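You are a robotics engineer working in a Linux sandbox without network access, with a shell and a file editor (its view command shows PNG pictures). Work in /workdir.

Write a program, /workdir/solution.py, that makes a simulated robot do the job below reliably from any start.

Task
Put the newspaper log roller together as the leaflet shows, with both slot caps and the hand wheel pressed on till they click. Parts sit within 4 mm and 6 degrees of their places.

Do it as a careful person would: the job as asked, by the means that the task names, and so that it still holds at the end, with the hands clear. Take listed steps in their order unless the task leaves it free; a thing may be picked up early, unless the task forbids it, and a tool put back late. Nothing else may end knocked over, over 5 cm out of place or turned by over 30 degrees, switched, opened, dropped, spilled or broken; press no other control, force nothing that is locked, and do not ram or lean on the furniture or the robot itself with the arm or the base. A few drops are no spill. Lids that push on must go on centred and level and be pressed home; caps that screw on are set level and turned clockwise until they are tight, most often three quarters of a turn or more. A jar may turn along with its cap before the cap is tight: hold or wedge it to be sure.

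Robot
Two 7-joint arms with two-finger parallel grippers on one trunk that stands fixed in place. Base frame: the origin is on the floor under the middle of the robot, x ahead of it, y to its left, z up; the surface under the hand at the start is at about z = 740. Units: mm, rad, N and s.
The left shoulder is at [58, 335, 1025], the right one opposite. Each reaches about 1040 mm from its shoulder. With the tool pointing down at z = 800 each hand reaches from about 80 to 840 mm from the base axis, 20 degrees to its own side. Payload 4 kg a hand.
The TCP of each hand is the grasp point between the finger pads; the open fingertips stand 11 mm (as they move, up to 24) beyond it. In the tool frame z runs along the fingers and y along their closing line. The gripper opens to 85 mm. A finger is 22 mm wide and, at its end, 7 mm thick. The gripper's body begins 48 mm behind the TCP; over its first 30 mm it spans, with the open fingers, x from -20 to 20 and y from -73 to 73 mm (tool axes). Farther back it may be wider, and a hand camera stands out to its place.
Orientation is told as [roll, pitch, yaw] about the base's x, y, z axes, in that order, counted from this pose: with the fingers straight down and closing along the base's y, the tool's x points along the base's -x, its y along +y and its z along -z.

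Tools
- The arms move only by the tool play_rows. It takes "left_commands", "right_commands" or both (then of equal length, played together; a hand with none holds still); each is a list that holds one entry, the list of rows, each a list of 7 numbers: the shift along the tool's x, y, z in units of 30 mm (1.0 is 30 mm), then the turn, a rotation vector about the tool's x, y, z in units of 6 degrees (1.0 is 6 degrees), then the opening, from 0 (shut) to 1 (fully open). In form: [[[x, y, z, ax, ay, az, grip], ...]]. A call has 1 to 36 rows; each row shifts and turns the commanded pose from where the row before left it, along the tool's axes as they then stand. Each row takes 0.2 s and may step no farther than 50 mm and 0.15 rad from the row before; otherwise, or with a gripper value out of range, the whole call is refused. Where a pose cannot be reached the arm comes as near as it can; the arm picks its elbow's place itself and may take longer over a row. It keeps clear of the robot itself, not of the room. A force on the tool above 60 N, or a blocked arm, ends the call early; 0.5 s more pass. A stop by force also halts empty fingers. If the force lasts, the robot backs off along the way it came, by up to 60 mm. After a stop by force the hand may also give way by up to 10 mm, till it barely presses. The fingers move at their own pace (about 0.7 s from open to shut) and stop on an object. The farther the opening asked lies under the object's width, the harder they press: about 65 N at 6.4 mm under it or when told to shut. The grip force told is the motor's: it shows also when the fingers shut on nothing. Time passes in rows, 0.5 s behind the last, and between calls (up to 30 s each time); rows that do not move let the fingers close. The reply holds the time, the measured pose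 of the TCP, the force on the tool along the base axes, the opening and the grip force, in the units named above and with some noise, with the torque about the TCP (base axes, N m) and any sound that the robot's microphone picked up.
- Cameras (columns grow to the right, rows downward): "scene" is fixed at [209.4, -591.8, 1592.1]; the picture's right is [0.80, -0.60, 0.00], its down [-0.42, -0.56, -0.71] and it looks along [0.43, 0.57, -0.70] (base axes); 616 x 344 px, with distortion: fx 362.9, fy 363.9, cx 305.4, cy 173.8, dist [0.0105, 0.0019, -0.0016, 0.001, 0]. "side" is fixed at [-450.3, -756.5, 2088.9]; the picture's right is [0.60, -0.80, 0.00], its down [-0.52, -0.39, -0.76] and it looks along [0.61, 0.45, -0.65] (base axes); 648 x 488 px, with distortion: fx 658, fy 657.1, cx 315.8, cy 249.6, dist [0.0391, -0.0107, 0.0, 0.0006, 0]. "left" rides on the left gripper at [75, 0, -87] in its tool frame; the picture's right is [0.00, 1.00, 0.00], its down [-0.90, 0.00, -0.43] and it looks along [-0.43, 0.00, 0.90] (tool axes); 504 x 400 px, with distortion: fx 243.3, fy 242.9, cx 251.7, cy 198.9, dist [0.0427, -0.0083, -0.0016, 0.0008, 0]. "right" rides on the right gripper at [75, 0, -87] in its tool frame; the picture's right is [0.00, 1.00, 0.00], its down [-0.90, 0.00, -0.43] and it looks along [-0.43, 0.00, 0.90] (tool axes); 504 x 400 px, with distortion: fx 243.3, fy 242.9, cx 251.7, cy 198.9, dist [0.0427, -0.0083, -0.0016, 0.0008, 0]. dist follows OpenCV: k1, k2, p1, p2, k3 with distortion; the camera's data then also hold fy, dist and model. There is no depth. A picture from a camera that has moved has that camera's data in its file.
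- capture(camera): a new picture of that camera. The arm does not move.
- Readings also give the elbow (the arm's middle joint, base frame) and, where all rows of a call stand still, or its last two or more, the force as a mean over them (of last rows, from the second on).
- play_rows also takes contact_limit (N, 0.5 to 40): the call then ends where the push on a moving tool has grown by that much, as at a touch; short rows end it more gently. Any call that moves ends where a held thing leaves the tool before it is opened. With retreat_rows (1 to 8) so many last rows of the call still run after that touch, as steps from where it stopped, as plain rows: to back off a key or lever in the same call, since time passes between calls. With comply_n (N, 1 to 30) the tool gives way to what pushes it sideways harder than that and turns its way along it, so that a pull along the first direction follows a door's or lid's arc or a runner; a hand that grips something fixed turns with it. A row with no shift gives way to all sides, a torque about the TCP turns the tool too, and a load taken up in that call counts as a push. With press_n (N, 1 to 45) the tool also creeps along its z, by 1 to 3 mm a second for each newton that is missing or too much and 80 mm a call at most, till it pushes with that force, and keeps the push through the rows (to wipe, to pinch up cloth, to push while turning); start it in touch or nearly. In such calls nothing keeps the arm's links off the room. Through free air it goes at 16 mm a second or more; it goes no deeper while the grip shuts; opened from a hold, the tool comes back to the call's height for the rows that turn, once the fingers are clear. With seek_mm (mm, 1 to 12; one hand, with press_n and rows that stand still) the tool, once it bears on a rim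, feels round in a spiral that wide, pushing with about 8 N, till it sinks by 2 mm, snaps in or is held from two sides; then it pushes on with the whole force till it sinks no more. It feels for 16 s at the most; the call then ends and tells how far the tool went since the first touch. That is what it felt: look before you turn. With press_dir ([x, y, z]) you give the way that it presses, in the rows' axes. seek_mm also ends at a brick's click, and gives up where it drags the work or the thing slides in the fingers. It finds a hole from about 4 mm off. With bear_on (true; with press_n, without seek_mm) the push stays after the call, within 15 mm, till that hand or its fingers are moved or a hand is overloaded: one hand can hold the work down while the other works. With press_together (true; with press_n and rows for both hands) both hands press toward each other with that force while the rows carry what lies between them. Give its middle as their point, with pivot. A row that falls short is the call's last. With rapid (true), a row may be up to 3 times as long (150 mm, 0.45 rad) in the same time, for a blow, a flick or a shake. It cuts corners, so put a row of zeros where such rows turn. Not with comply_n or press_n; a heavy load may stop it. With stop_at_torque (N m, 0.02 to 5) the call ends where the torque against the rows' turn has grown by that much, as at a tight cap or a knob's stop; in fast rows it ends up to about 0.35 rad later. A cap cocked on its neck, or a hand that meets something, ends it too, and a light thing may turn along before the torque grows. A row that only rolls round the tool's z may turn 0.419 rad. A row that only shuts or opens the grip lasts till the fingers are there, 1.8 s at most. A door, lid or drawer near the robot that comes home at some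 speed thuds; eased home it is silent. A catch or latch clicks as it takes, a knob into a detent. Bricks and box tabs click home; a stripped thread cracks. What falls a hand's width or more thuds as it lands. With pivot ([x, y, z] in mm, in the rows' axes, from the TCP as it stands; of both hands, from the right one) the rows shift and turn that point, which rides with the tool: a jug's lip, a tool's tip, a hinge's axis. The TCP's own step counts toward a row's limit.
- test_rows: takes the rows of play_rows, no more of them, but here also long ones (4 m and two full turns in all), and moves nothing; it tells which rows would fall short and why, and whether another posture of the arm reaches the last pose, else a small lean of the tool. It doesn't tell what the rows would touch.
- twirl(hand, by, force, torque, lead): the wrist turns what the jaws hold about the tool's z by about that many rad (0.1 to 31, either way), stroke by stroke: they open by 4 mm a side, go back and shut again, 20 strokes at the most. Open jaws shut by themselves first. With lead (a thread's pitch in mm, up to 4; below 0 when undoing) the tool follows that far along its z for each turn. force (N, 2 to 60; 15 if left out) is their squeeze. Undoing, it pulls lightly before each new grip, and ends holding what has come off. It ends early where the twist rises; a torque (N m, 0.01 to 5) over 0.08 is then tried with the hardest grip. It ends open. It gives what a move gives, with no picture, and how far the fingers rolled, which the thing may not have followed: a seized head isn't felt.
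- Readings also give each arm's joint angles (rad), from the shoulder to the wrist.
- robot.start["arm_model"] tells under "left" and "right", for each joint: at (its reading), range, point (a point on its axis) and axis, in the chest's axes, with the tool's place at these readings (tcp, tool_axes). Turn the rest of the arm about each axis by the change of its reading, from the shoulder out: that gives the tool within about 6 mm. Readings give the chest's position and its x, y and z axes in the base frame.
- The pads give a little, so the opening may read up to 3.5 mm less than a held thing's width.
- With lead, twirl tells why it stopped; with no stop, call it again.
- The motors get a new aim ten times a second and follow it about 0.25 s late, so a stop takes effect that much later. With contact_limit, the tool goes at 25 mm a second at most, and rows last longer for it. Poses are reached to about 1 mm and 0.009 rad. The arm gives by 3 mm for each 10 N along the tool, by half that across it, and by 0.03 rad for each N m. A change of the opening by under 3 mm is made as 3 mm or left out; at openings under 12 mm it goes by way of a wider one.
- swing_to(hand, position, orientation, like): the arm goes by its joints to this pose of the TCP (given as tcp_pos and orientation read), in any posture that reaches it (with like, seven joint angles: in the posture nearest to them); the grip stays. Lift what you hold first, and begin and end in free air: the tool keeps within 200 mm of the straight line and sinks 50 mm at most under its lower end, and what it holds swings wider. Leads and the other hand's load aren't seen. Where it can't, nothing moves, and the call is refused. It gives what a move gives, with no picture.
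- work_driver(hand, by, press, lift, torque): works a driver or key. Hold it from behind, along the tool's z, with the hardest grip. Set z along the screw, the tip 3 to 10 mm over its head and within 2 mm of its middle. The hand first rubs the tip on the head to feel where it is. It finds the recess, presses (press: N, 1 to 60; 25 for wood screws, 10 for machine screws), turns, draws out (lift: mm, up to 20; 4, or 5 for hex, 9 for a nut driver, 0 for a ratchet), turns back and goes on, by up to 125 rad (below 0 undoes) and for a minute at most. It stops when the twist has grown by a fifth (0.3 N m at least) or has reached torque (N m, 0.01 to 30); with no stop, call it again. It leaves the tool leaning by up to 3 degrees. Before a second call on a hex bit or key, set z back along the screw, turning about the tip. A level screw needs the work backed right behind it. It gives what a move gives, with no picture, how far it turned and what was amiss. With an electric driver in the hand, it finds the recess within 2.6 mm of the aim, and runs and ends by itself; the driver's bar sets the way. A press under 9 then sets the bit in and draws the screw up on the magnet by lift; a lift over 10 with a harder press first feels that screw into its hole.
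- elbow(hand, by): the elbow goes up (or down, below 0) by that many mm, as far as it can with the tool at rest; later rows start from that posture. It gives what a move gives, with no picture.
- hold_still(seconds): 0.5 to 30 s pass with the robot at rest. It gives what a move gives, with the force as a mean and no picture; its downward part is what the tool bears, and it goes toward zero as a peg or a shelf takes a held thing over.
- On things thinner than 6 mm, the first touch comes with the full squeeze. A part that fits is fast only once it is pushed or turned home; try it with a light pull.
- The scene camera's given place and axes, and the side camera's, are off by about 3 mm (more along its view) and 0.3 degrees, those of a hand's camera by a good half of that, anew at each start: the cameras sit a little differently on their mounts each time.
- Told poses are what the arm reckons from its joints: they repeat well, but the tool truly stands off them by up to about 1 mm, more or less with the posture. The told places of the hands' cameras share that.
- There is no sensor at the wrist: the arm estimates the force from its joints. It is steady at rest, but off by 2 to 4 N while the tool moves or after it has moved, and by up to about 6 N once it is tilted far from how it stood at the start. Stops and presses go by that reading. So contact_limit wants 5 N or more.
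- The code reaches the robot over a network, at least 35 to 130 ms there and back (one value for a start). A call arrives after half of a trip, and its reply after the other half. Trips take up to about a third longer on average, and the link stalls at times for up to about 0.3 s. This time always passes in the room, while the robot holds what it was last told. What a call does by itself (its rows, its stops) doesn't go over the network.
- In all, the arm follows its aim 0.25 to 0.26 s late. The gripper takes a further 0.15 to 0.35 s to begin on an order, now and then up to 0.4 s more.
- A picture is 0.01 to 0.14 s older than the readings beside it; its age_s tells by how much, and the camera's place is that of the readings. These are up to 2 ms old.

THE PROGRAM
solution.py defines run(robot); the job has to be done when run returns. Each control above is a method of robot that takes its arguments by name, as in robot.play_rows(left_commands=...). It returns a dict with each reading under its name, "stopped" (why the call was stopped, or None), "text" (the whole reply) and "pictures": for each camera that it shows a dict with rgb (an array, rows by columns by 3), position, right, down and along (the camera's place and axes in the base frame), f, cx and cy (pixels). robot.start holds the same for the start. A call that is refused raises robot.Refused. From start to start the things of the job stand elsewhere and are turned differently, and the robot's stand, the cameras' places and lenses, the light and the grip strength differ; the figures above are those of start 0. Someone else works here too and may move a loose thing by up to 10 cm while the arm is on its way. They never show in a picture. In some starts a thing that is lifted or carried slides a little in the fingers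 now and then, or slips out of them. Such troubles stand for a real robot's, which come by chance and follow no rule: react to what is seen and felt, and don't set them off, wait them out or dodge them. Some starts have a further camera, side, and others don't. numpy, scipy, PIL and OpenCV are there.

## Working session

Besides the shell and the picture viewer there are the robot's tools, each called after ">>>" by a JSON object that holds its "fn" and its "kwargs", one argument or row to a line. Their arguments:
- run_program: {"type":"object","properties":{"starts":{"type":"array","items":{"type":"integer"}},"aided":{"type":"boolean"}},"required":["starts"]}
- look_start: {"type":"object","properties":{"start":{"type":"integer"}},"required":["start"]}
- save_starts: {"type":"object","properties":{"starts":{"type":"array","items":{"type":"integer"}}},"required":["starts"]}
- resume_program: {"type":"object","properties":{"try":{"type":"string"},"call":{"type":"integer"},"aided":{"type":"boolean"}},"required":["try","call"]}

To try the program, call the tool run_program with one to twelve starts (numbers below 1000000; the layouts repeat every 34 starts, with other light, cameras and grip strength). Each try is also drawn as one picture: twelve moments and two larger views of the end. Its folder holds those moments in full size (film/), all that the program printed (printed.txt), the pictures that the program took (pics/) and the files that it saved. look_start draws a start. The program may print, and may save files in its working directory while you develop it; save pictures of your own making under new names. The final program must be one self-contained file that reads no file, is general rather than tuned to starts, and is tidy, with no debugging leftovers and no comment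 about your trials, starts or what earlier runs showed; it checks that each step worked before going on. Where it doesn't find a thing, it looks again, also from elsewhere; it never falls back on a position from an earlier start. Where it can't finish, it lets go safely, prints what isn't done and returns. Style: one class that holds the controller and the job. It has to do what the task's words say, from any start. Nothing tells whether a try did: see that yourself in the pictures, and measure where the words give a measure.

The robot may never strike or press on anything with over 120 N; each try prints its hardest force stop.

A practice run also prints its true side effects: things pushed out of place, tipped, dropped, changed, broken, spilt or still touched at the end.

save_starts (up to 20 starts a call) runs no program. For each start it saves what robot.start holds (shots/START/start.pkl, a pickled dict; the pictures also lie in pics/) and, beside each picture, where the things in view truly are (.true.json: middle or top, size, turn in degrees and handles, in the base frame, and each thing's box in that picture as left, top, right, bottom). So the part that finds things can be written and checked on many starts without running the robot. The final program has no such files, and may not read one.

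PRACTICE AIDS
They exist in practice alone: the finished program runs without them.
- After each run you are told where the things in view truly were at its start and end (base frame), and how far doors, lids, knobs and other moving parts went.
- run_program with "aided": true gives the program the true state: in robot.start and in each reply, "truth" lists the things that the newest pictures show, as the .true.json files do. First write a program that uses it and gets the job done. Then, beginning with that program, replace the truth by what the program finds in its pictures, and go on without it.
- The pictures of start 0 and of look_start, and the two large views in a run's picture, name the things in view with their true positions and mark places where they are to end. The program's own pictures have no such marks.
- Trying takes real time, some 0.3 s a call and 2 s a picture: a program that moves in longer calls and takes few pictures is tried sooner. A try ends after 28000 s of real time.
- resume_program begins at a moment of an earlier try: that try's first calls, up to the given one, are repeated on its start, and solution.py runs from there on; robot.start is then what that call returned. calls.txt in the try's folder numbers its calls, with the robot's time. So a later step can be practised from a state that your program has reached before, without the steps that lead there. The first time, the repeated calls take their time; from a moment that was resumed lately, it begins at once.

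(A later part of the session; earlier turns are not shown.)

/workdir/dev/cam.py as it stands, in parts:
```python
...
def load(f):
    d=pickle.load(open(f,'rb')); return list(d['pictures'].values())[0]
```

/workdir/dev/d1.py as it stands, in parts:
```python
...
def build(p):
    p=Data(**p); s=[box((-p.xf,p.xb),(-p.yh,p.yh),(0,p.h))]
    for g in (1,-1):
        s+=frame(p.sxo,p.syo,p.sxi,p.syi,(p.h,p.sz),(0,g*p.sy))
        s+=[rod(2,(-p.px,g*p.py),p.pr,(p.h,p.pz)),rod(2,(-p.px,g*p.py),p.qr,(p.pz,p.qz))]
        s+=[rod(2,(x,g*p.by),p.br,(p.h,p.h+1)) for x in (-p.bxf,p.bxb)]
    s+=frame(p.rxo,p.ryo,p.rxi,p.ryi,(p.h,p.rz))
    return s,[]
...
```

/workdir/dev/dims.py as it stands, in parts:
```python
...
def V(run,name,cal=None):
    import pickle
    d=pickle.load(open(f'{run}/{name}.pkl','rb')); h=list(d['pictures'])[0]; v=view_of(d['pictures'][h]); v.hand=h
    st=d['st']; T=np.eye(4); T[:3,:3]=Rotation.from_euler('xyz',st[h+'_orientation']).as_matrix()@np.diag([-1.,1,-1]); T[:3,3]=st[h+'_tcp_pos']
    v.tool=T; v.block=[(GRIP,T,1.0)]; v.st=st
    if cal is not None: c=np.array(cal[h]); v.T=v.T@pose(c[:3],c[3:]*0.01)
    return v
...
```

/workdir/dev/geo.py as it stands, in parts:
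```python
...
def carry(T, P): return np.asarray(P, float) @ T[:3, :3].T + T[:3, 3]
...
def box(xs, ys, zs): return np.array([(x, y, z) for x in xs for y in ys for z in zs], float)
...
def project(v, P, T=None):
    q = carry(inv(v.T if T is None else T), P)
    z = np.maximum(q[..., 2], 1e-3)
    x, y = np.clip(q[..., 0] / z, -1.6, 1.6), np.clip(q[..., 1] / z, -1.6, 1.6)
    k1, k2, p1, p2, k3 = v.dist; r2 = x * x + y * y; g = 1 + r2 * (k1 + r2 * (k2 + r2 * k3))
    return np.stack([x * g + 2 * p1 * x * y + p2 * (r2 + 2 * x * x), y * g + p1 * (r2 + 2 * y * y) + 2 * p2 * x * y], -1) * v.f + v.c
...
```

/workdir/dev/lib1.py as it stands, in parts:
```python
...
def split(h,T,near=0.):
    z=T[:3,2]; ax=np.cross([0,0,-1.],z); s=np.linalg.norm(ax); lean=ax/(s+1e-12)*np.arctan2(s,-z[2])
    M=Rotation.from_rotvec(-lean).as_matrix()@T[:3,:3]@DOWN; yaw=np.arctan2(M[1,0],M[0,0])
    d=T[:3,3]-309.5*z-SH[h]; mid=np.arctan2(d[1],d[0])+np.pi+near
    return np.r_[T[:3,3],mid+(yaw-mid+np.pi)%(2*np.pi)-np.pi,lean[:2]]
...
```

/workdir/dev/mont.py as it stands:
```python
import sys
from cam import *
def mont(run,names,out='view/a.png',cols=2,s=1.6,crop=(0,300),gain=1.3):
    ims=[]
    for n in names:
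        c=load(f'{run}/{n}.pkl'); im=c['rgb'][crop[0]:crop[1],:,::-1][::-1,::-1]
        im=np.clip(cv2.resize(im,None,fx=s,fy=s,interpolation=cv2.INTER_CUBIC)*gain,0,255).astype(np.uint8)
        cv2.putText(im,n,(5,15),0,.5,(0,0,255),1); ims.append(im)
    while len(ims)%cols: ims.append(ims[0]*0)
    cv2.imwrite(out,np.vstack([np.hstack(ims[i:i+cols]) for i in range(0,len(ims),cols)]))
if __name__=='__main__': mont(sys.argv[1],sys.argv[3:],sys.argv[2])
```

View /workdir/view/a.png

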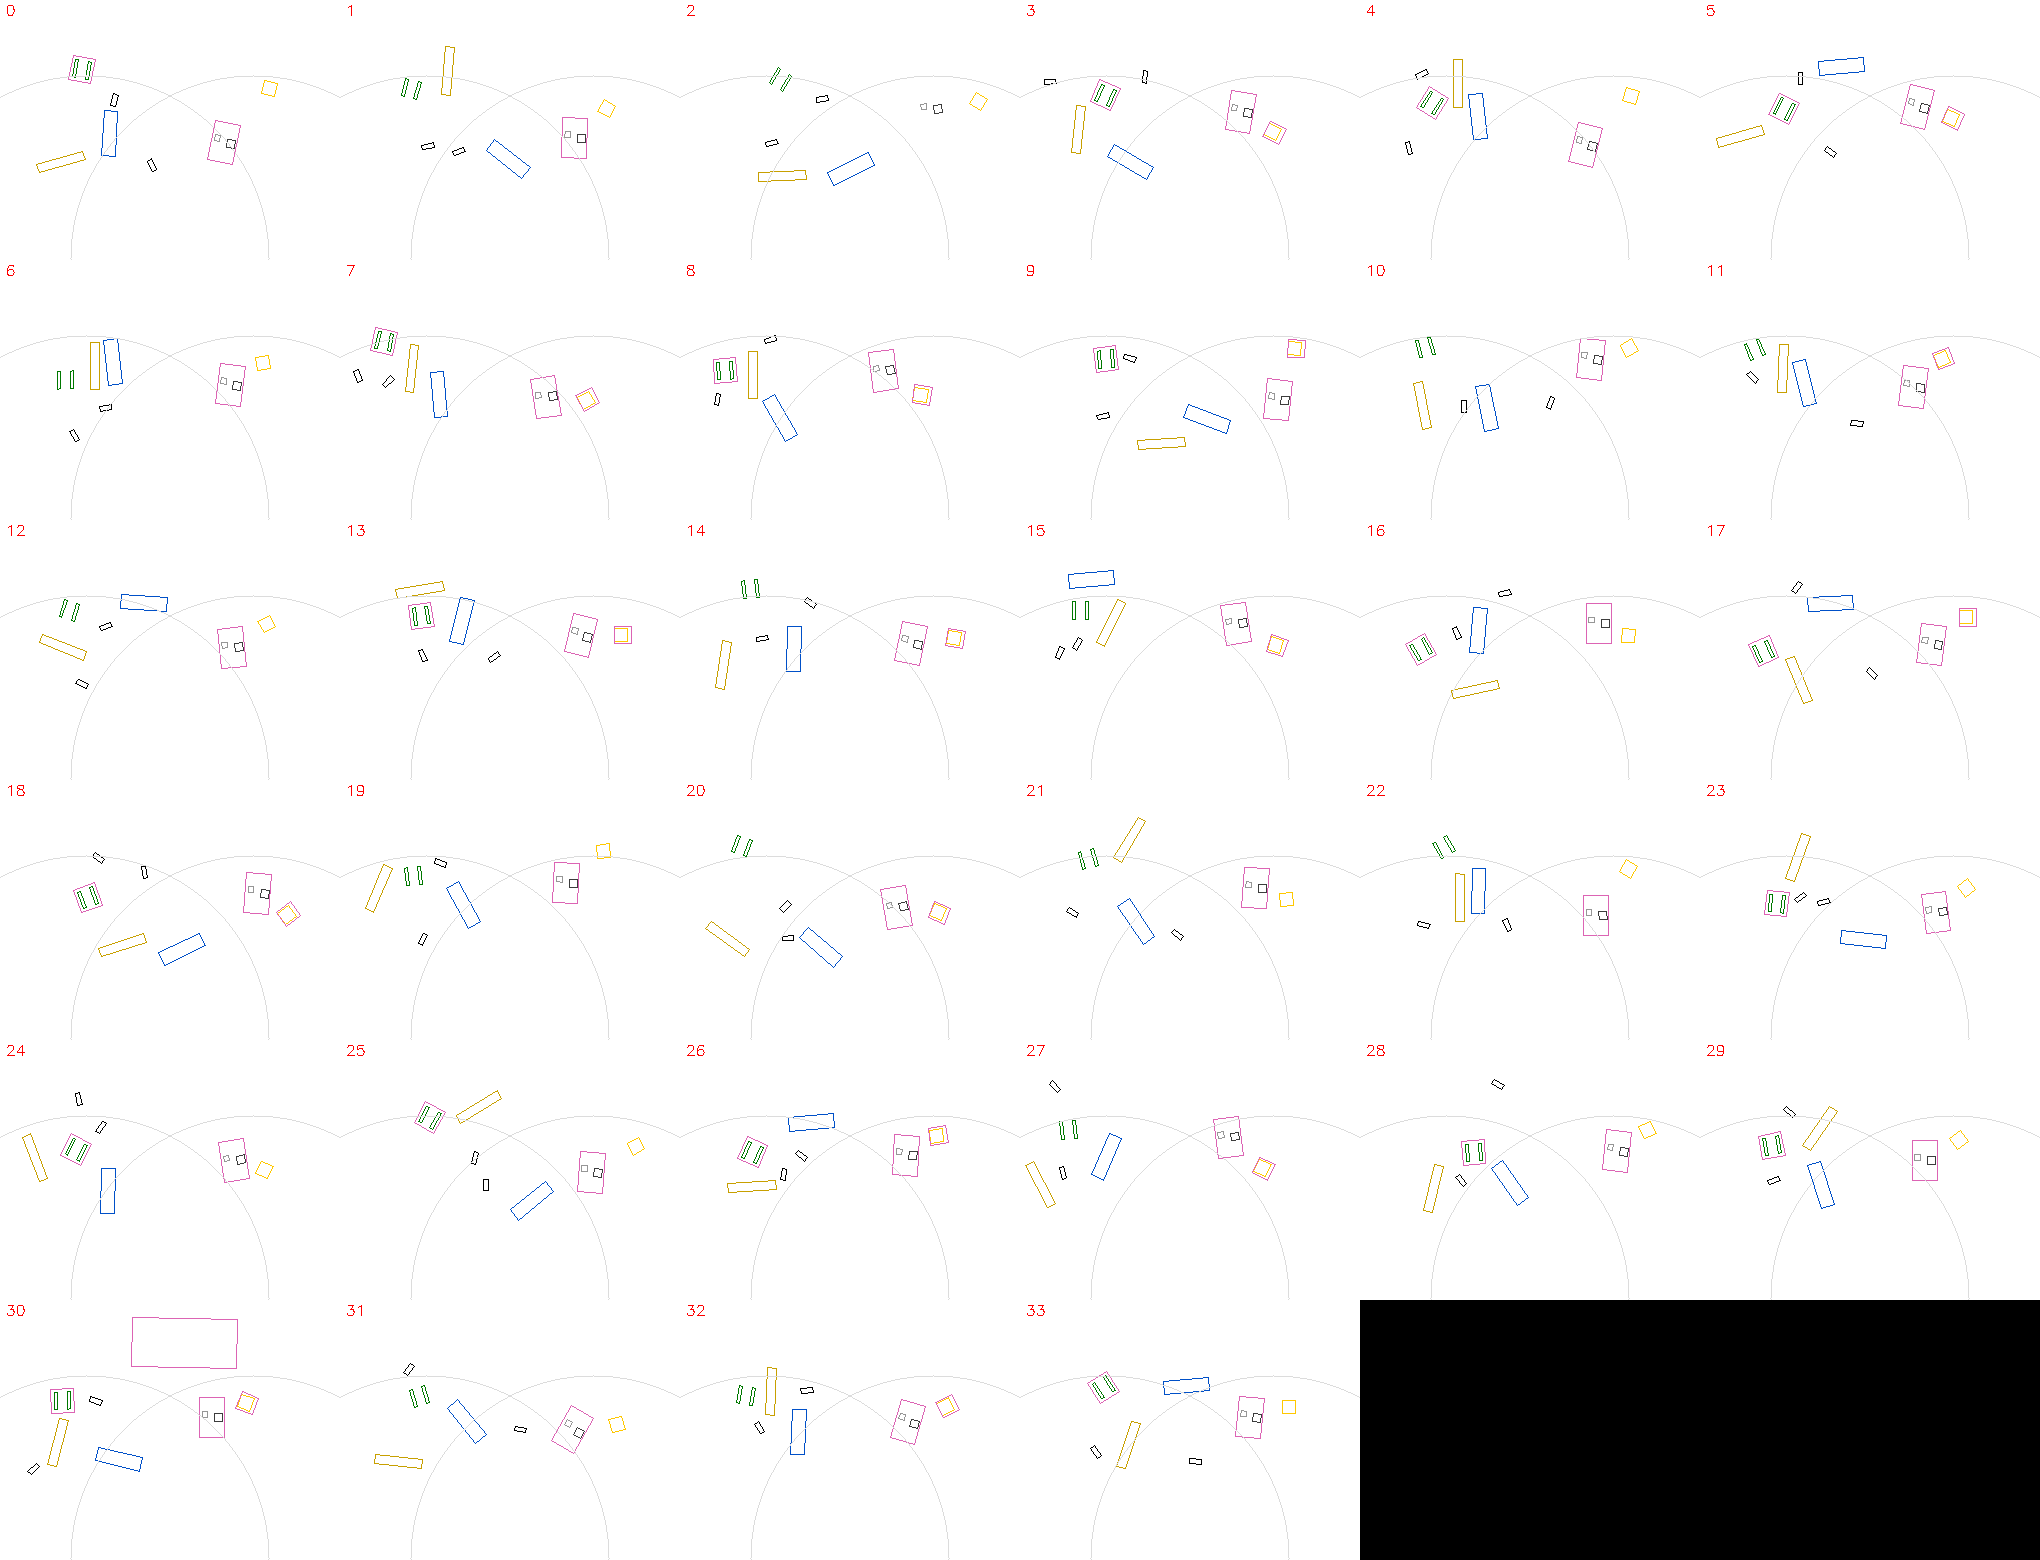

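```bash
cd /workdir; python3 - <<'E'
import sys; sys.path.insert(0,'dev')
from mont import mont
mont('runs/006_start30',['base_front','base_top3','sh_top','ch_front','wh_back','tr_top'],'view/b.png',cols=3,s=1.2,crop=(0,400))
E
cat dev/d1.py | head -50; cat dev/d2.py dev/d3.py | head -120
```

```text
from dims import *
def build(p):
    p=Data(**p); s=[box((-p.xf,p.xb),(-p.yh,p.yh),(0,p.h))]
    for g in (1,-1):
        s+=frame(p.sxo,p.syo,p.sxi,p.syi,(p.h,p.sz),(0,g*p.sy))
        s+=[rod(2,(-p.px,g*p.py),p.pr,(p.h,p.pz)),rod(2,(-p.px,g*p.py),p.qr,(p.pz,p.qz))]
        s+=[rod(2,(x,g*p.by),p.br,(p.h,p.h+1)) for x in (-p.bxf,p.bxb)]
    s+=frame(p.rxo,p.ryo,p.rxi,p.ryi,(p.h,p.rz))
    return s,[]
par=dict(xf=83,xb=67,yh=146,h=18,sxo=39,syo=10,sxi=36,syi=7,sz=38,sy=109.5,px=59,py=68,pr=8,pz=62,qr=4.3,qz=77,by=135,br=7,bxf=71,bxb=55,rxo=32,ryo=94,rxi=29,ryi=91,rz=23)
r='runs/006_start30'
vs=[V(r,n) for n in 'base_top3 base_front peg_front base_right sh_end sh_top tr_side'.split()]
par,T,cam=fit_dims(build,par,list(par),vs,flat(639,50,740,0),iters=(5,4,4,3,3,2,2,2,1.5,1.5,1.5))
m=model(*build(par))
cv2.imwrite('view/a.png',np.vstack([draw(v,[(m,T)])[100:750,200:1300] for v in (vs[0],vs[2])]))
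from dims import *
exec(open('dev/d1.py').read().split('par=dict')[0])
par={'xf': 83.91, 'xb': 69.77, 'yh': 149.01, 'h': 15.93, 'sxo': 38.73, 'syo': 10.33, 'sxi': 35.43, 'syi': 6.79, 'sz': 36.41, 'sy': 111.51, 'px': 59.19, 'py': 69.77, 'pr': 7.93, 'pz': 60.18, 'qr': 3.95, 'qz': 76.06, 'by': 137.79, 'br': 6.9, 'bxf': 71.07, 'bxb': 57.56, 'rxo': 31.85, 'ryo': 95.48, 'rxi': 29.03, 'ryi': 90.99, 'rz': 20.8}
r='runs/006_start30'; q='runs/007_start30'
cal={'right':[-1.6,-.2,-1.8,.1,.16,-.3],'left':[0]*6}
vs=[V(r,n,cal) for n in 'base_top3 base_front peg_front base_right'.split()]+[V(q,n,cal) for n in 'b1 b2 b3 b4 b5 b6'.split()]
par,T,cam=fit_dims(build,par,list(par),vs,flat(639,50.8,740,0),iters=(4,4,3,3,3,2,2,2,1.5,1.5,1.5,1.5),pv=.4)
print(cam['right']+cal['right'])
m=model(*build(par))
cv2.imwrite('view/a.png',np.vstack([draw(v,[(m,T)])[50:650,200:1300] for v in (vs[-1],vs[-2])]))
from dims import *
r='runs/006_start30'; q='runs/007_start30'
cal={'right':[-2.1,.3,-2.8,.04,.21,-.4],'left':[1,.7,1.5,.2,0,.1]}
rad=np.radians; out=[]
def show(v,m,T,half=(110,75),c=None):
    u=project(v,T[:3,3] if c is None else carry(T,c)); im=draw(v,[(m,T)]); im=cv2.copyMakeBorder(im,400,400,400,400,0)
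    x,y=(u*3+400).astype(int); out.append(im[y-half[1]*3:y+half[1]*3,x-half[0]*3:x+half[0]*3])
def ext(pts,ys): return np.array([(x,y,z) for x,z in pts for y in ys],float)
def cheek(p):
    p=Data(**p); s=[box((-p.w,p.w),(-p.t,p.t),(0,p.z0))]
    for g in (1,-1):
        s+=[ext([(g*p.s,p.z0),(g*p.w,p.z0),(g*p.top,p.z1),(g*p.s,p.z1)],(-p.t,p.t)),box((g*p.s,g*p.top),(-p.t,p.t),(p.z1,p.h))]
    return s,[]
par=dict(w=35,t=6,z0=56,s=6.3,top=20,z1=85,h=120)
vs=[V(q,n,cal) for n in 'ch_side2 ch_side3 ch_top'.split()]+[V(r,n,cal) for n in 'ch_top ch_front'.split()]
T0=flat(689,404,748,rad(3)); hold=[([planes_of(box((-45,45),(-13,13),(-5,18)))],T0,0)]
par,T,cam=fit_dims(cheek,par,list(par),vs,T0,others=hold,iters=(4,4,3,3,3,2,2,2,1.5,1.5)); show(vs[1],model(*cheek(par)),T,c=(0,0,80)); print(cam['left']+cal['left'])
cal['left']=cam['left']+cal['left']
def spindle(p):
    p=Data(**p); return [rod(1,(0,0),p.r,(-p.b,p.b)),rod(1,(0,0),p.j,(p.b,p.e1)),rod(1,(0,0),p.j,(-p.e2,-p.b)),rod(1,(0,0),p.c,(-p.c1,-p.c0))],[]
par=dict(r=11,b=105,j=6,e1=122,e2=148,c=9,c0=131,c1=134)
vs=[V(q,n,cal) for n in 'sh_far2 sh_near b1 b2'.split()]+[V(r,n,cal) for n in 'sh_top sh_top_near base_top3'.split()]
par,T,cam=fit_dims(spindle,par,list(par),vs,flat(620,-139,759,rad(90)),posefree=(0,1,2,5),camfree=False,iters=(5,4,4,3,3,3,2,2,2,1.5,1.5)); show(vs[0],model(*spindle(par)),T,c=(0,-110,0))
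def roller(p):
    p=Data(**p); return [rod(1,(0,0),p.r,(-p.b,p.b)),rod(1,(0,0),p.j,(p.b,p.e1)),rod(1,(0,0),p.j,(-p.e1,-p.b))],[]
par=dict(r=16,b=105,j=6,e1=122)
par,T,cam=fit_dims(roller,par,list(par),vs,flat(620,-195,764,rad(90)),posefree=(0,1,2,5),camfree=False); show(vs[1],model(*roller(par)),T,c=(0,100,0))
def wheel(p):
    p=Data(**p); return [rod(1,(0,0),p.r,(-p.a,p.b),32),rod(1,(0,0),p.h,(p.b,p.a))],[rod(1,(0,0),p.bore,(p.a-10,p.a+.05))]
par=dict(r=26,a=16,b=1,h=12,bore=7.5)
vs=[V(q,n,cal) for n in 'wh_top wh_top2 wh_hub wh_back'.split()]+[V(r,n,cal) for n in 'wh_front wh_back'.split()]
T0=flat(679,-303,772,rad(-21)); hold=[([planes_of(box((-30,30),(-20,5),(-30,-14)))],T0,0)]
par,T,cam=fit_dims(wheel,par,list(par),vs,T0,posefree=(0,1,2,5),camfree=False,others=hold); show(vs[2],model(*wheel(par)),T)
def trough(p):
    p=Data(**p); return frame(p.w,p.l,p.wi,p.li,(2,p.h))+[box((-p.w,p.w),(-p.l,p.l),(0,2))],[]
par=dict(w=27.5,l=90.5,wi=25.5,li=88.5,h=28)
vs=[V(r,n,cal) for n in 'tr_top tr_side'.split()]+[V(q,n,cal) for n in 'g_own85 g_own55'.split()]; 
par,T,cam=fit_dims(trough,par,list(par),vs[:3],flat(453,204,740,rad(-13)),camfree=False); show(vs[1],model(*trough(par)),T,c=(0,50,10))
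def board(p):
    p=Data(**p); return [box((-p.w,p.w),(-p.l,p.l),(0,p.h))],[rod(2,(0,g*p.y),p.r,(0,p.h+.05)) for g in (1,-1)]
par=dict(w=18,l=95,h=12,y=70,r=4.3)
vs=[V(r,n,cal) for n in 'board_top cap_side ch_top'.split()]+[V(q,n,cal) for n in 'ch_side2 ch_top cap_pre'.split()]; 
par,T,cam=fit_dims(board,par,list(par),vs,flat(519,448,740,rad(76)),camfree=False); show(vs[1],model(*board(par)),T,c=(0,50,10))
cv2.imwrite('view/a.png',np.vstack([np.hstack(out[i:i+2]) for i in (0,2,4)]))
```

View /workdir/view/b.png

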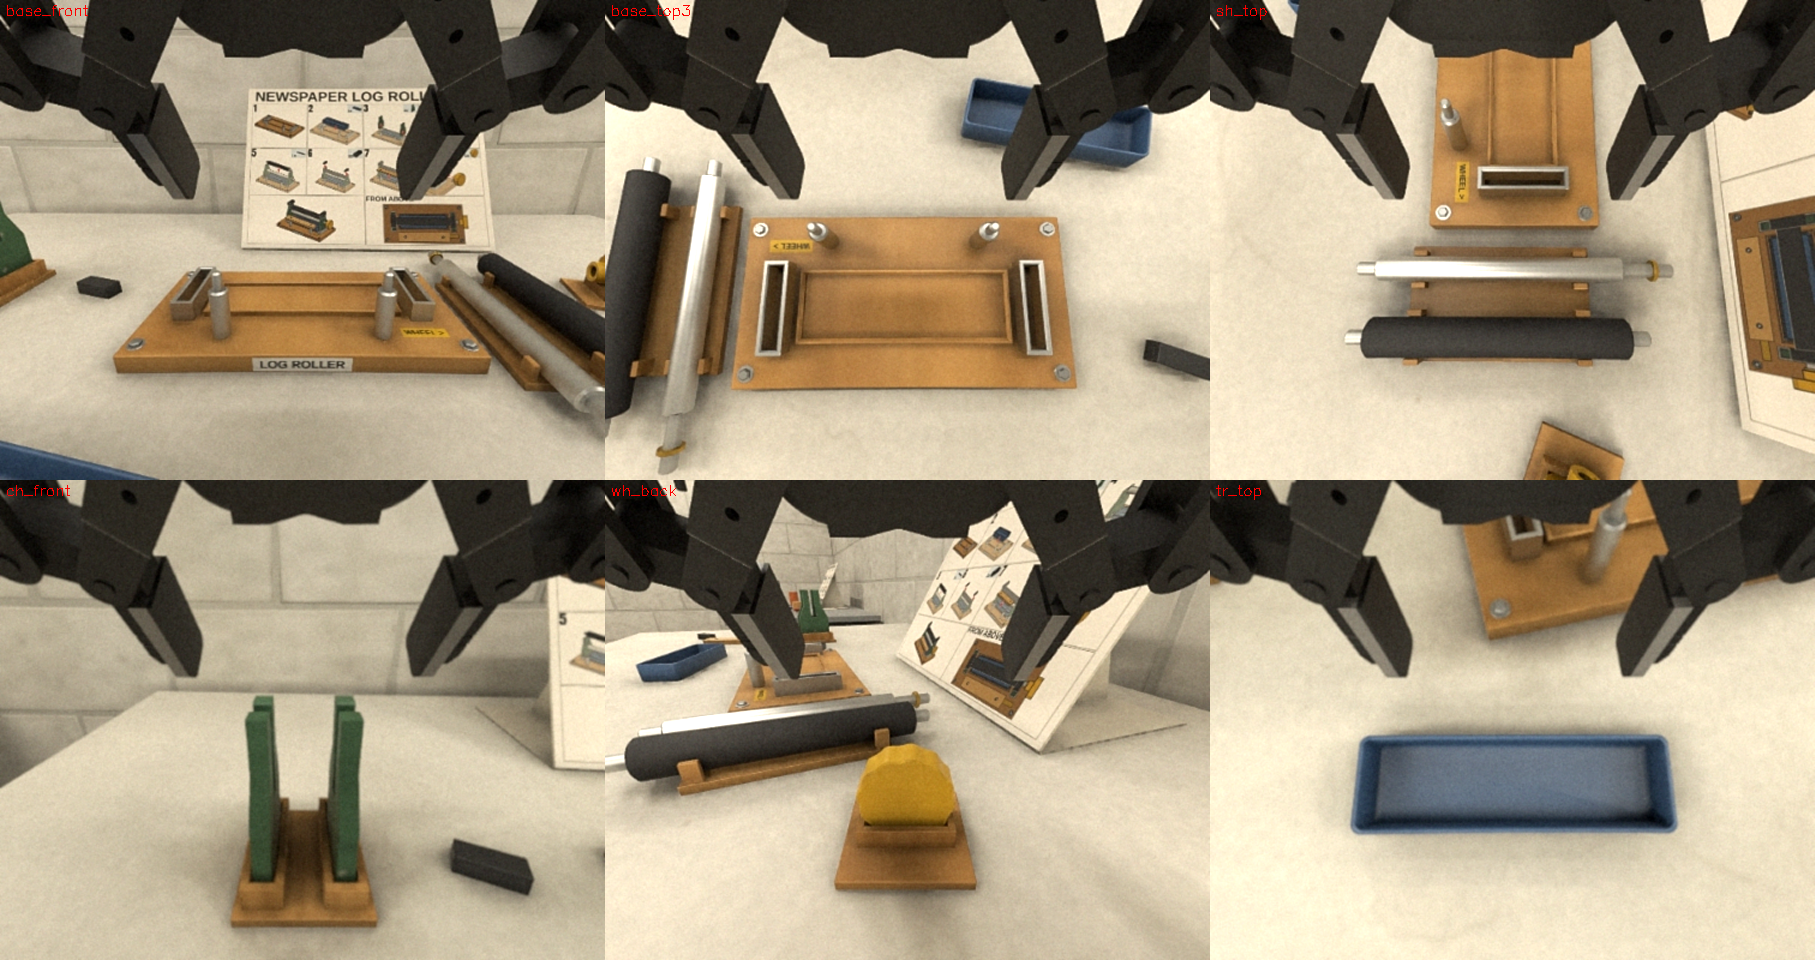

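View /workdir/view/leaf0.png

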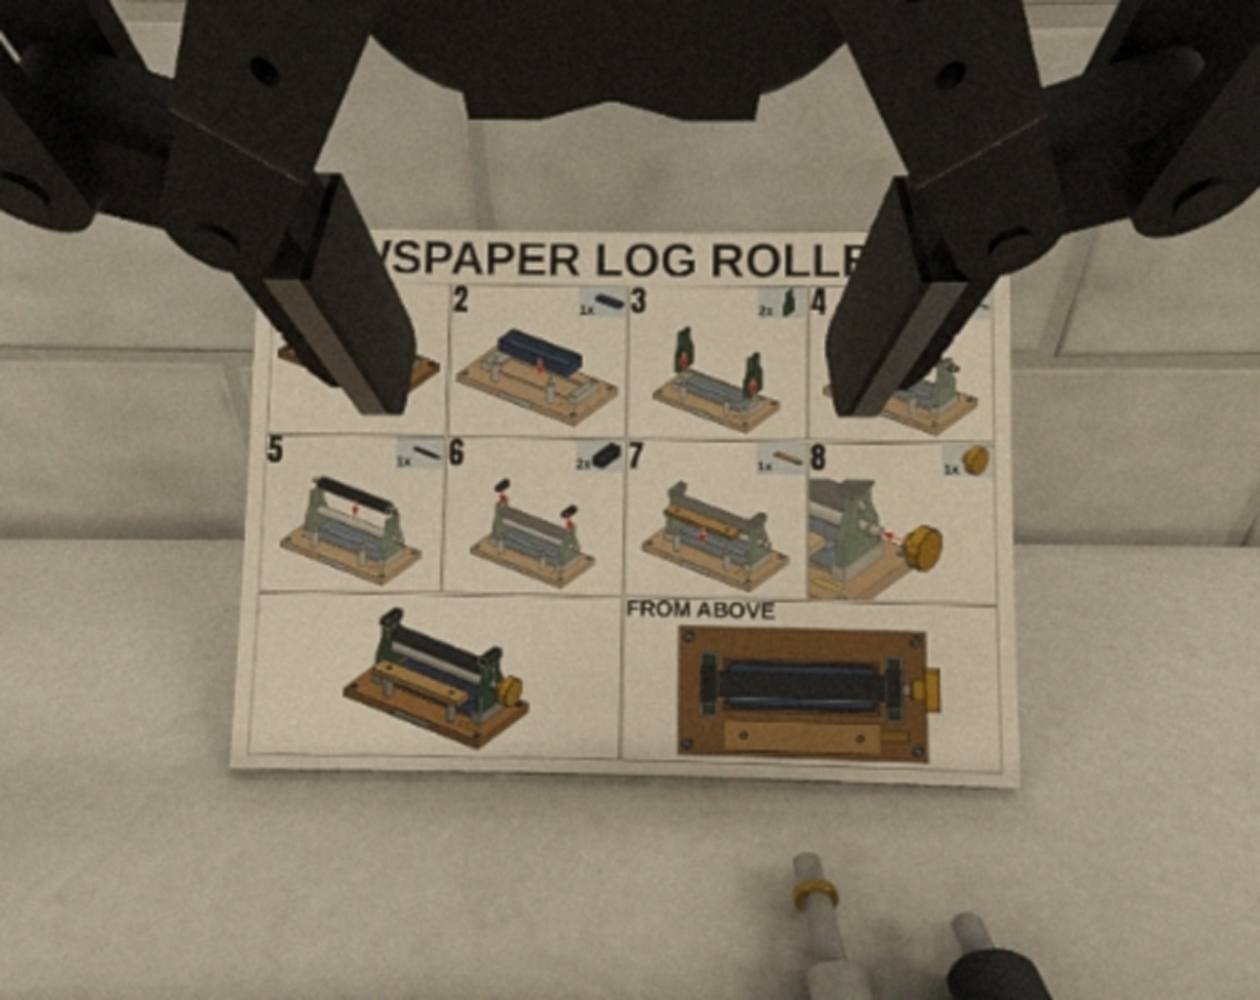

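```bash
cd /workdir; cat runs/008_start30/printed.txt | head -80; cat runs/008_start30/calls.txt | head -30; cat dev/e4.py; python3 -c "
import pickle
d=pickle.load(open('runs/007_start30/cap_held.pkl','rb')); print(d['st']['text']); print(d['text'])"
```

```text
move right [ 400. -450. 1050.] err [ 0.   0.2 -0.7] [-0.2 -0.   0.3] F [1.5, 0.7, -0.9] q [-0.35  0.14 -0.01  1.7   0.    1.31  0.33]
move left [480.  60. 830.] err [ 0.1 -0.3  1.2] [ 0.  0. -0.] F [-2.9, 0.9, 0.8] q [ 0.55  0.69 -0.02  1.62  0.02  0.83  0.98]
zero [-0.2  0.2  0.2] [ 0.11 -0.   -0.06] F [-2.9, 0.2, 0.5] T [0.15, -0.45, 0.02] w 85.2 dt 0.8 None {'left_mean force': [-2.91, 0.18, 0.39], 'right_mean force': [1.69, 0.12, -0.82]}
zero [-0.2  0.2  0.2] [ 0.11 -0.   -0.06] F [-2.9, 0.1, 0.4] T [0.15, -0.46, 0.02] w 85.2 dt 0.7 None {'left_mean force': [-2.91, 0.11, 0.38], 'right_mean force': [1.7, 0.12, -0.83]}
+x.4 [-0.2  0.2  0.3] [ 0.11 -0.   -0.06] F [-2.9, 0.1, 0.4] T [0.16, -0.46, 0.02] w 85.2 dt 0.8 None {}
+x.4 [-0.2  0.2  0.3] [ 0.11 -0.   -0.06] F [-2.8, 0.1, 0.3] T [0.15, -0.44, 0.01] w 85.2 dt 0.7 None {}
+x.4 [ 1.5 -0.1  0.4] [ 0.11 -0.   -0.06] F [-3.2, 0.3, -1.2] T [0.14, -0.46, -0.05] w 85.2 dt 0.8 None {}
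+x.4 [ 1.4 -0.1  0.4] [ 0.11 -0.   -0.06] F [-3.4, 0.4, -1.2] T [0.11, -0.48, -0.05] w 85.2 dt 0.7 None {}
-x.4 [ 1.4 -0.1  0.3] [ 0.11 -0.   -0.06] F [-3.4, 0.3, -1.3] T [0.13, -0.49, -0.05] w 85.2 dt 0.8 None {}
-x.4 [ 1.4 -0.1  0.4] [ 0.11 -0.   -0.06] F [-3.3, 0.4, -1.3] T [0.12, -0.47, -0.04] w 85.2 dt 0.7 None {}
-x.4 [-0.   0.1  0.5] [ 0.11 -0.   -0.06] F [-1.9, 0.0, -1.1] T [0.16, -0.28, -0.06] w 85.2 dt 0.8 None {}
-x.4 [0.1 0.1 0.4] [ 0.11 -0.   -0.06] F [-1.9, -0.1, -1.0] T [0.16, -0.28, -0.06] w 85.2 dt 0.7 None {}
+y.4 [0.1 0.1 0.5] [ 0.11 -0.   -0.06] F [-2.0, 0.0, -1.1] T [0.15, -0.3, -0.06] w 85.2 dt 0.8 None {}
+y.4 [0.1 0.1 0.5] [ 0.11 -0.   -0.06] F [-2.0, 0.0, -1.2] T [0.15, -0.3, -0.05] w 85.2 dt 0.7 None {}
+y.4 [-0.5  1.2  0.3] [ 0.11 -0.   -0.06] F [-0.3, -0.2, -0.9] T [0.24, -0.04, 0.02] w 85.2 dt 0.8 None {}
-y.4 [0.2 1.6 0.4] [ 0.11 -0.   -0.06] F [-0.1, -0.1, 0.0] T [0.23, 0.0, 0.01] w 85.2 dt 0.7 None {}
-y.4 [-0.4 -0.   0.4] [ 0.    0.   -0.06] F [-0.8, -0.4, -1.7] T [0.2, -0.17, -0.06] w 85.2 dt 0.8 None {}
-y.4 [-0.4 -0.   0.4] [ 0.11 -0.   -0.06] F [-0.6, -0.4, -1.6] T [0.2, -0.13, -0.05] w 85.2 dt 0.8 None {}
+z10 [ 0.  -0.2  9.8] [ 0.11 -0.   -0.06] F [-1.1, 0.0, -2.0] T [-0.02, -0.2, -0.1] w 85.2 dt 0.7 None {}
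+z10 [-0.1 -0.1 20.2] [ 0.    0.   -0.06] F [-2.2, 1.0, -1.2] T [-0.09, -0.33, -0.02] w 85.2 dt 0.8 None {}
+z10 [-0.1  0.1 30.4] [ 0.11 -0.   -0.06] F [-0.4, 1.5, -0.5] T [-0.23, -0.08, 0.05] w 85.2 dt 0.7 None {}
-z10 [ 0.  -0.1 19.9] [ 0.11 -0.   -0.06] F [-0.3, 1.6, -0.7] T [-0.18, 0.08, -0.24] w 85.2 dt 0.8 None {}
-z10 [ 0.  -0.1  9.8] [ 0.11 -0.   -0.06] F [-1.5, 1.2, -1.1] T [0.09, 0.0, -0.28] w 85.2 dt 0.7 None {}
-z10 [0.1 0.  0.4] [ 0.11 -0.   -0.06] F [-2.0, 2.4, -0.7] T [-0.18, -0.25, -0.14] w 85.2 dt 0.8 None {}
ry.3 [ 0.1 -0.1  0.2] [ 0.11 -0.   -0.06] F [-2.1, 2.3, -0.5] T [-0.15, -0.26, -0.13] w 85.2 dt 0.7 None {}
ry.3 [ 0.1 -0.2  0. ] [ 0.23  0.69 -0.06] F [-0.5, 1.1, 0.0] T [-0.03, 0.03, -0.03] w 85.2 dt 0.8 None {}
ry-.3 [ 0.  -0.1  0.1] [ 0.23  0.69 -0.06] F [-0.6, 1.1, 0.0] T [-0.03, 0.02, -0.02] w 85.2 dt 0.7 None {}
ry-.3 [ 0.1 -0.1  0.2] [ 0.11 -0.   -0.11] F [-0.6, 0.9, 1.6] T [-0.05, -0.02, -0.04] w 85.2 dt 0.8 None {}
grip [ 0.1 -0.1  0.1] [ 0.11 -0.   -0.11] F [-0.7, 0.9, 1.4] T [-0.05, -0.03, -0.03] w 85.2 dt 0.9 None {'left_mean force': [-0.67, 0.88, 1.53], 'right_mean force': [1.69, -0.03, -0.9]}
dn [ 0.  -0.2 59.6] [ 0.11 -0.   -0.11] F [-1.3, 1.1, -0.8] T [-0.18, -0.1, -0.01] w 85.2 dt 1.0 None {}
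touch [-0.4 -0.4 77.8] [ 0.    0.   -0.11] F [-0.3, 1.0, 0.1] T [-0.09, 0.11, -0.06] w 85.2 dt 5.0 stopped in row 22 (left hand): the force on the tool changed by as much as was asked; the commanded pose now lies on the row's line, as far along as the tool got {'stopped in row 22 (left hand)': "the force on the tool changed by as much as was asked; the commanded pose now lies on the row's line, as far along as the tool got"}
z 11.0
zero [-0.3 -0.5 77.8] [ 0.11 -0.   -0.11] F [-0.5, 1.2, -0.1] T [-0.1, 0.07, -0.08] w 85.2 dt 1.1 None {'left_mean force': [-0.34, 1.2, -0.06], 'right_mean force': [1.7, -0.11, -0.51]}
up [-0.   0.1  0.3] [ 0.11 -0.   -0.11] F [-1.5, -0.2, -0.8] T [0.1, -0.12, -0.17] w 85.2 dt 1.2 None {}
grip [0.1 0.2 0.4] [ 0.11 -0.   -0.11] F [-1.6, 0.0, -0.8] T [0.08, -0.15, -0.17] w 42.3 dt 1.5 None {'left_mean force': [-1.7, 0.07, -0.72], 'right_mean force': [1.71, -0.11, -0.49]}
dn [ 0.1  0.1 60.7] [ 0.    0.   -0.11] F [-1.8, 1.8, -0.4] T [-0.22, -0.29, 0.04] w 42.3 dt 1.0 None {}
touch [ 0.2  0.1 66.9] [ 0.    0.   -0.11] F [-1.1, 1.8, 1.5] T [-0.21, -0.13, -0.02] w 42.3 dt 2.6 stopped in row 11 (left hand): the force on the tool changed by as much as was asked; the commanded pose now lies on the row's line, as far along as the tool got {'stopped in row 11 (left hand)': "the force on the tool changed by as much as was asked; the commanded pose now lies on the row's line, as far along as the tool got"}
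z 21.899999999999977
zero [ 0.3  0.1 66.9] [ 0.    0.   -0.11] F [-1.2, 1.8, 0.8] T [-0.23, -0.14, -0.01] w 42.3 dt 1.2 None {'left_mean force': [-1.21, 1.78, 0.99], 'right_mean force': [1.83, -0.01, -0.51]}
up [-0.7  0.1 -0.6] [ 0.11 -0.   -0.11] F [-1.4, 0.7, -0.2] T [-0.03, -0.16, -0.15] w 42.3 dt 1.1 None {}
grip [-0.6 -0.1 -0.8] [ 0.11 -0.   -0.11] F [-1.2, 0.9, -0.6] T [-0.04, -0.15, -0.18] w 18.4 dt 1.4 None {'left_mean force': [-1.22, 0.88, -0.51], 'right_mean force': [1.96, -0.02, -0.41]}
dn [-0.4 -0.4 59.8] [ 0.11 -0.   -0.11] F [0.5, 1.0, -0.9] T [-0.08, 0.07, 0.01] w 18.4 dt 1.0 None {}
touch [-0.8 -0.3 64.7] [ 0.    0.   -0.11] F [-1.7, 0.3, 0.1] T [0.07, -0.11, -0.01] w 18.4 dt 2.3 stopped in row 9 (left hand): the force on the tool changed by as much as was asked; the commanded pose now lies on the row's line, as far along as the tool got {'stopped in row 9 (left hand)': "the force on the tool changed by as much as was asked; the commanded pose now lies on the row's line, as far along as the tool got"}
z 24.100000000000023
zero [-0.7 -0.5 64.7] [ 0.11 -0.   -0.11] F [-1.5, 0.2, -0.5] T [0.05, -0.11, 0.0] w 18.4 dt 1.2 None {'left_mean force': [-1.62, 0.25, -0.39], 'right_mean force': [1.96, -0.15, -0.39]}
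up [-0.3  0.6 -0.4] [ 0.11  0.11 -0.11] F [0.1, 0.4, -0.5] T [-0.08, 0.04, -0.3] w 18.4 dt 1.1 None {}
grip [-0.3  0.5 -0.5] [ 0.11  0.11 -0.11] F [0.1, 0.2, -0.5] T [-0.07, 0.05, -0.3] w 0.0 dt 1.4 None {'left_mean force': [0.01, 0.24, -0.51], 'right_mean force': [1.94, -0.15, -0.41]}
dn [-0.6  0.1 53.7] [ 0.11 -0.   -0.11] F [-0.5, 0.2, -1.0] T [-0.07, 0.08, -0.07] w 0.0 dt 1.0 None {}
touch fast [-0.4 -0.  65. ] [ 0.11 -0.   -0.11] F [-0.4, 0.7, 0.3] T [-0.05, 0.15, -0.13] w 0.0 dt 1.3 stopped in row 4 (left hand): the force on the tool changed by as much as was asked; the commanded pose now lies on the row's line, as far along as the tool got {'stopped in row 4 (left hand)': "the force on the tool changed by as much as was asked; the commanded pose now lies on the row's line, as far along as the tool got"}
z 23.799999999999955
press [-0.4  0.1 65. ] [ 0.17 -0.   -0.11] F [-5.5, 4.0, 18.9] T [0.1, 0.25, -0.14] w 0.0 dt 2.2 None {'left_mean force': [-5.2, 3.82, 17.66], 'right_mean force': [1.65, -0.16, -0.19]}
t: 63.4
left_tcp_pos: [480.2, 60.3, 763.8]
left_orientation: [-0.003, 0.0, 1.573]
left_wrist_force: [-5.5, 4.0, 18.9]
left_mean force: [-5.2, 3.82, 17.66]
left_torque: [0.1, 0.25, -0.14]
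left_grip_width: 0.0
left_grip_force: 29.7
left_joint angles: [0.522, 0.803, -0.075, 1.662, 0.089, 0.677, 0.927]
left_elbow: [324.9, 183.8, 1316.9]
right_tcp_pos: [399.7, -449.8, 1050.7]
right_orientation: [0.003, -0.002, 3.14]
right_wrist_force: [1.6, -0.2, -0.2]
right_mean force: [1.65, -0.16, -0.19]
right_torque: [0.02, 0.37, -0.04]
right_grip_width: 85.2
right_grip_force: 0.2
right_joint angles: [-0.349, 0.136, -0.012, 1.696, 0.005, 1.309, 0.335]
right_elbow: [112.1, -354.9, 1441.9]
left joints allow a turn about the tool's z of: [2.967, -4.887]
chest position: [-0.6, -0.2, 1024.6]
chest axes: [[1.0, 0.0, 0.0004], [0.0, 1.0, 0.0], [-0.0004, 0.0, 1.0]]
zero [-0.4  0.1 65. ] [ 0.17 -0.   -0.11] F [-5.4, 3.9, 18.8] T [0.1, 0.25, -0.15] w 0.0 dt 1.1 None {'left_mean force': [-5.4, 4.03, 18.89], 'right_mean force': [1.65, -0.17, -0.2]}
up10 [-0.4  0.2 65. ] [ 0.11 -0.   -0.11] F [-1.4, 1.0, 1.5] T [0.07, 0.02, -0.12] w 0.0 dt 0.8 None {}
up10 [-0.3 -0.3 55.8] [ 0.11  0.11 -0.11] F [-2.8, 0.6, -2.4] T [-0.04, -0.23, -0.16] w 0.0 dt 0.7 None {}
{'stopped': None, 'text': 'left hand would fall short: row 2 (row 2: joint 4 at its end (1 is at the shoulder); short by 651.0 mm and 0.0 rad; no clear posture reaches the last pose from here)', 'left hand would fall short': 'row 2 (row 2: joint 4 at its end (1 is at the shoulder); short by 651.0 mm and 0.0 rad; no clear posture reaches the last pose from here)', 'pictures': {}}
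{'stopped': None, 'text': 'every row is in reach', 'every row is in reach': '', 'pictures': {}}
{'stopped': None, 'text': 'every row is in reach', 'every row is in reach': '', 'pictures': {}}
1 5.4 s play_rows
2 13.2 s play_rows
3 14.3 s play_rows
4 15.1 s play_rows
5 15.8 s play_rows
6 16.6 s play_rows
7 17.3 s play_rows
8 18.1 s play_rows
9 18.8 s play_rows
10 19.6 s play_rows
11 20.3 s play_rows
12 21.1 s play_rows
13 21.8 s play_rows
14 22.6 s play_rows
15 23.3 s play_rows
16 24.1 s play_rows
17 24.8 s play_rows
18 25.6 s play_rows
19 26.4 s play_rows
20 27.1 s play_rows
21 27.9 s play_rows
22 28.6 s play_rows
23 29.4 s play_rows
24 30.1 s play_rows
25 30.9 s play_rows
26 31.6 s play_rows
27 32.4 s play_rows
28 33.1 s play_rows
29 33.9 s play_rows
30 34.8 s play_rows
def run(robot):
    b=B(robot); rad=np.radians; h='left'
    b.move('right',hand_pose([400,-450,1050],rad(180)))
    b.over(h,hand_pose([480,60,830],rad(90)),950)
    P0=b.T(h)
    def row(tag,rows,**kw):
        t=b.st['t']
        b.st=robot.play_rows(left_commands=[[[float(x) for x in r] for r in rows]],**kw); E=inv(P0)@b.T(h)
        print(tag,E[:3,3].round(1),np.degrees(Rotation.from_matrix(E[:3,:3]).as_rotvec()).round(2),'F',b.st['left_wrist_force'],'T',b.st['left_torque'],'w',b.st['left_grip_width'],'dt',round(b.st['t']-t,1),b.st['stopped'],{k:v for k,v in b.st.items() if k not in robot.start and 'allow' not in k})
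    Z=[0,0,0,0,0,0,1]
    for k in range(2): row('zero',[Z])
    for k in range(4): row('+x.4',[[.4/30,0,0,0,0,0,1]])
    for k in range(4): row('-x.4',[[-.4/30,0,0,0,0,0,1]])
    for k in range(3): row('+y.4',[[0,.4/30,0,0,0,0,1]])
    for k in range(3): row('-y.4',[[0,-.4/30,0,0,0,0,1]])
    for k in range(3): row('+z10',[[0,0,1/3,0,0,0,1]])
    for k in range(3): row('-z10',[[0,0,-1/3,0,0,0,1]])
    for k in range(2): row('ry.3',[[0,0,0,0,.05,0,1]])
    for k in range(2): row('ry-.3',[[0,0,0,0,-.05,0,1]])
    for g in (1,.5,0.22):
        row('grip',[[0]*6+[g]]*2)
        row('dn',[[0,0,1,0,0,0,g]]*2)
        row('touch',[[0,0,1/30,0,0,0,g]]*30,contact_limit=6); print('z',b.st['left_tcp_pos'][2]-740)
        row('zero',[[0]*6+[g]]*3)
        d=(inv(b.T(h))@P0)[2,3]
        row('up',[[0,0,d/90,0,0,0,g]]*3)
    g=0
    row('grip',[[0]*6+[g]]*2)
    row('dn',[[0,0,.9,0,0,0,g]]*2)
    row('touch fast',[[0,0,5/30,0,0,0,g]]*6,contact_limit=6); print('z',b.st['left_tcp_pos'][2]-740)
    row('press',[[0]*6+[g]]*8,press_n=20); print(b.st['text'])
    row('zero',[[0]*6+[g]]*3)
    row('up10',[[0,0,-1/3,0,0,0,g]])
    row('up10',[[0,0,-1/3,0,0,0,g]])
    r=robot.test_rows(left_commands=[[[0,0,-3,0,0,0,1],[0,-30,0,0,0,0,1]]]); print({k:v for k,v in r.items() if k!='truth'})
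    r=robot.test_rows(left_commands=[[[0,0,-3,0,0,0,1],[0,3,0,0,0,0,1]]]); print({k:v for k,v in r.items() if k!='truth'})
    r=robot.test_rows(left_commands=[[[0,0,-3,0,0,0,1],[0,0,0,0,0,25,1]]]); print({k:v for k,v in r.items() if k!='truth'})
t: 113.3
left_tcp_pos: [413.8, 544.9, 765.6]
left_orientation: [-0.002, -0.002, 2.377]
left_wrist_force: [0.9, 0.2, -0.9]
left_mean force: [0.81, 0.22, -0.94]
left_torque: [0.06, 0.19, -0.09]
left_grip_width: 18.4
left_grip_force: 41.4
left_joint angles: [-0.813, 0.726, -0.386, 1.957, 0.499, 0.552, 0.85]
left_elbow: [245.9, 536.0, 1341.0]
right_tcp_pos: [450.7, 49.6, 1051.2]
right_orientation: [0.002, -0.786, 1.569]
right_wrist_force: [2.1, -0.9, 1.4]
right_mean force: [2.1, -0.92, 1.4]
right_torque: [-0.12, 0.21, 0.24]
right_grip_width: 85.2
right_grip_force: 0.0
right_joint angles: [0.93, 0.417, 0.766, 1.731, -1.169, 1.215, -1.286]
right_elbow: [170.1, -195.0, 1408.0]
left joints allow a turn about the tool's z of: [2.793, -5.411]
chest position: [-0.2, -0.2, 1024.6]
chest axes: [[1.0, 0.0, 0.0], [0.0, 1.0, 0.0], [0.0, 0.0, 1.0]]
taken
```

```bash
cd /workdir
mkdir -p src; cat > dev/u2.py <<'E'
import sys; sys.path.insert(0,'dev')
from dims import *
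def reach(w): return 11+53.9*(np.sqrt(1-((w/2-5.1)/57)**2)-0.755)
def gripper(w):
    tip,half=reach(w),w/2
    s=[box((-21,21),(-40,40),(-90,-62)),box((-38,38),(-38,38),(-160,-84))]
    for g in (1,-1):
        s+=[box((-11,11),(g*half,g*(half+6.5)),(tip-37.5,tip)),
            np.vstack([box((-8,8),(g*(half+6),g*(half+11)),(tip-7,)),box((-14,14),(g*(half+3),g*(half+14)),(tip-38,))]),
            np.vstack([box((-20,20),(g*(half+3),g*(half+17)),(tip-38,)),box((-20,20),(g*5,g*22),(-84,))]),
            np.vstack([box((-14,14),(g*(half+6),g*(half+29)),(tip-37,tip-47)),box((-14,14),(g*(44+w/6),g*(59+w/6)),(-60,-78))])]
    return s
ims=[]
for n in 'g_own0 g_own19 g_own36 g_own55 g_own85 cap_held'.split():
    v=V('runs/007_start30',n); v.block=[]; w=v.st[v.hand+'_grip_width']; print(v.hand,w)
    im=np.clip(cv2.resize(v.rgb[...,::-1],None,fx=2,fy=2,interpolation=cv2.INTER_CUBIC)*1.0,0,255); im=(255*(im/255)**.55).astype(np.uint8)
    for s in gripper(w):
        uv=project(v,carry(v.tool,s))*2+.5; cv2.polylines(im,[cv2.convexHull(uv.astype(np.int32))],True,(0,0,255),1)
    ims.append(im[380:])
cv2.imwrite('view/a.png',np.vstack([np.hstack(ims[i:i+2]) for i in (0,2,4)]))
E
python3 dev/u2.py
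```

```text
left 0.0
left 19.2
left 36.4
left 55.3
left 85.2
left 18.4
```

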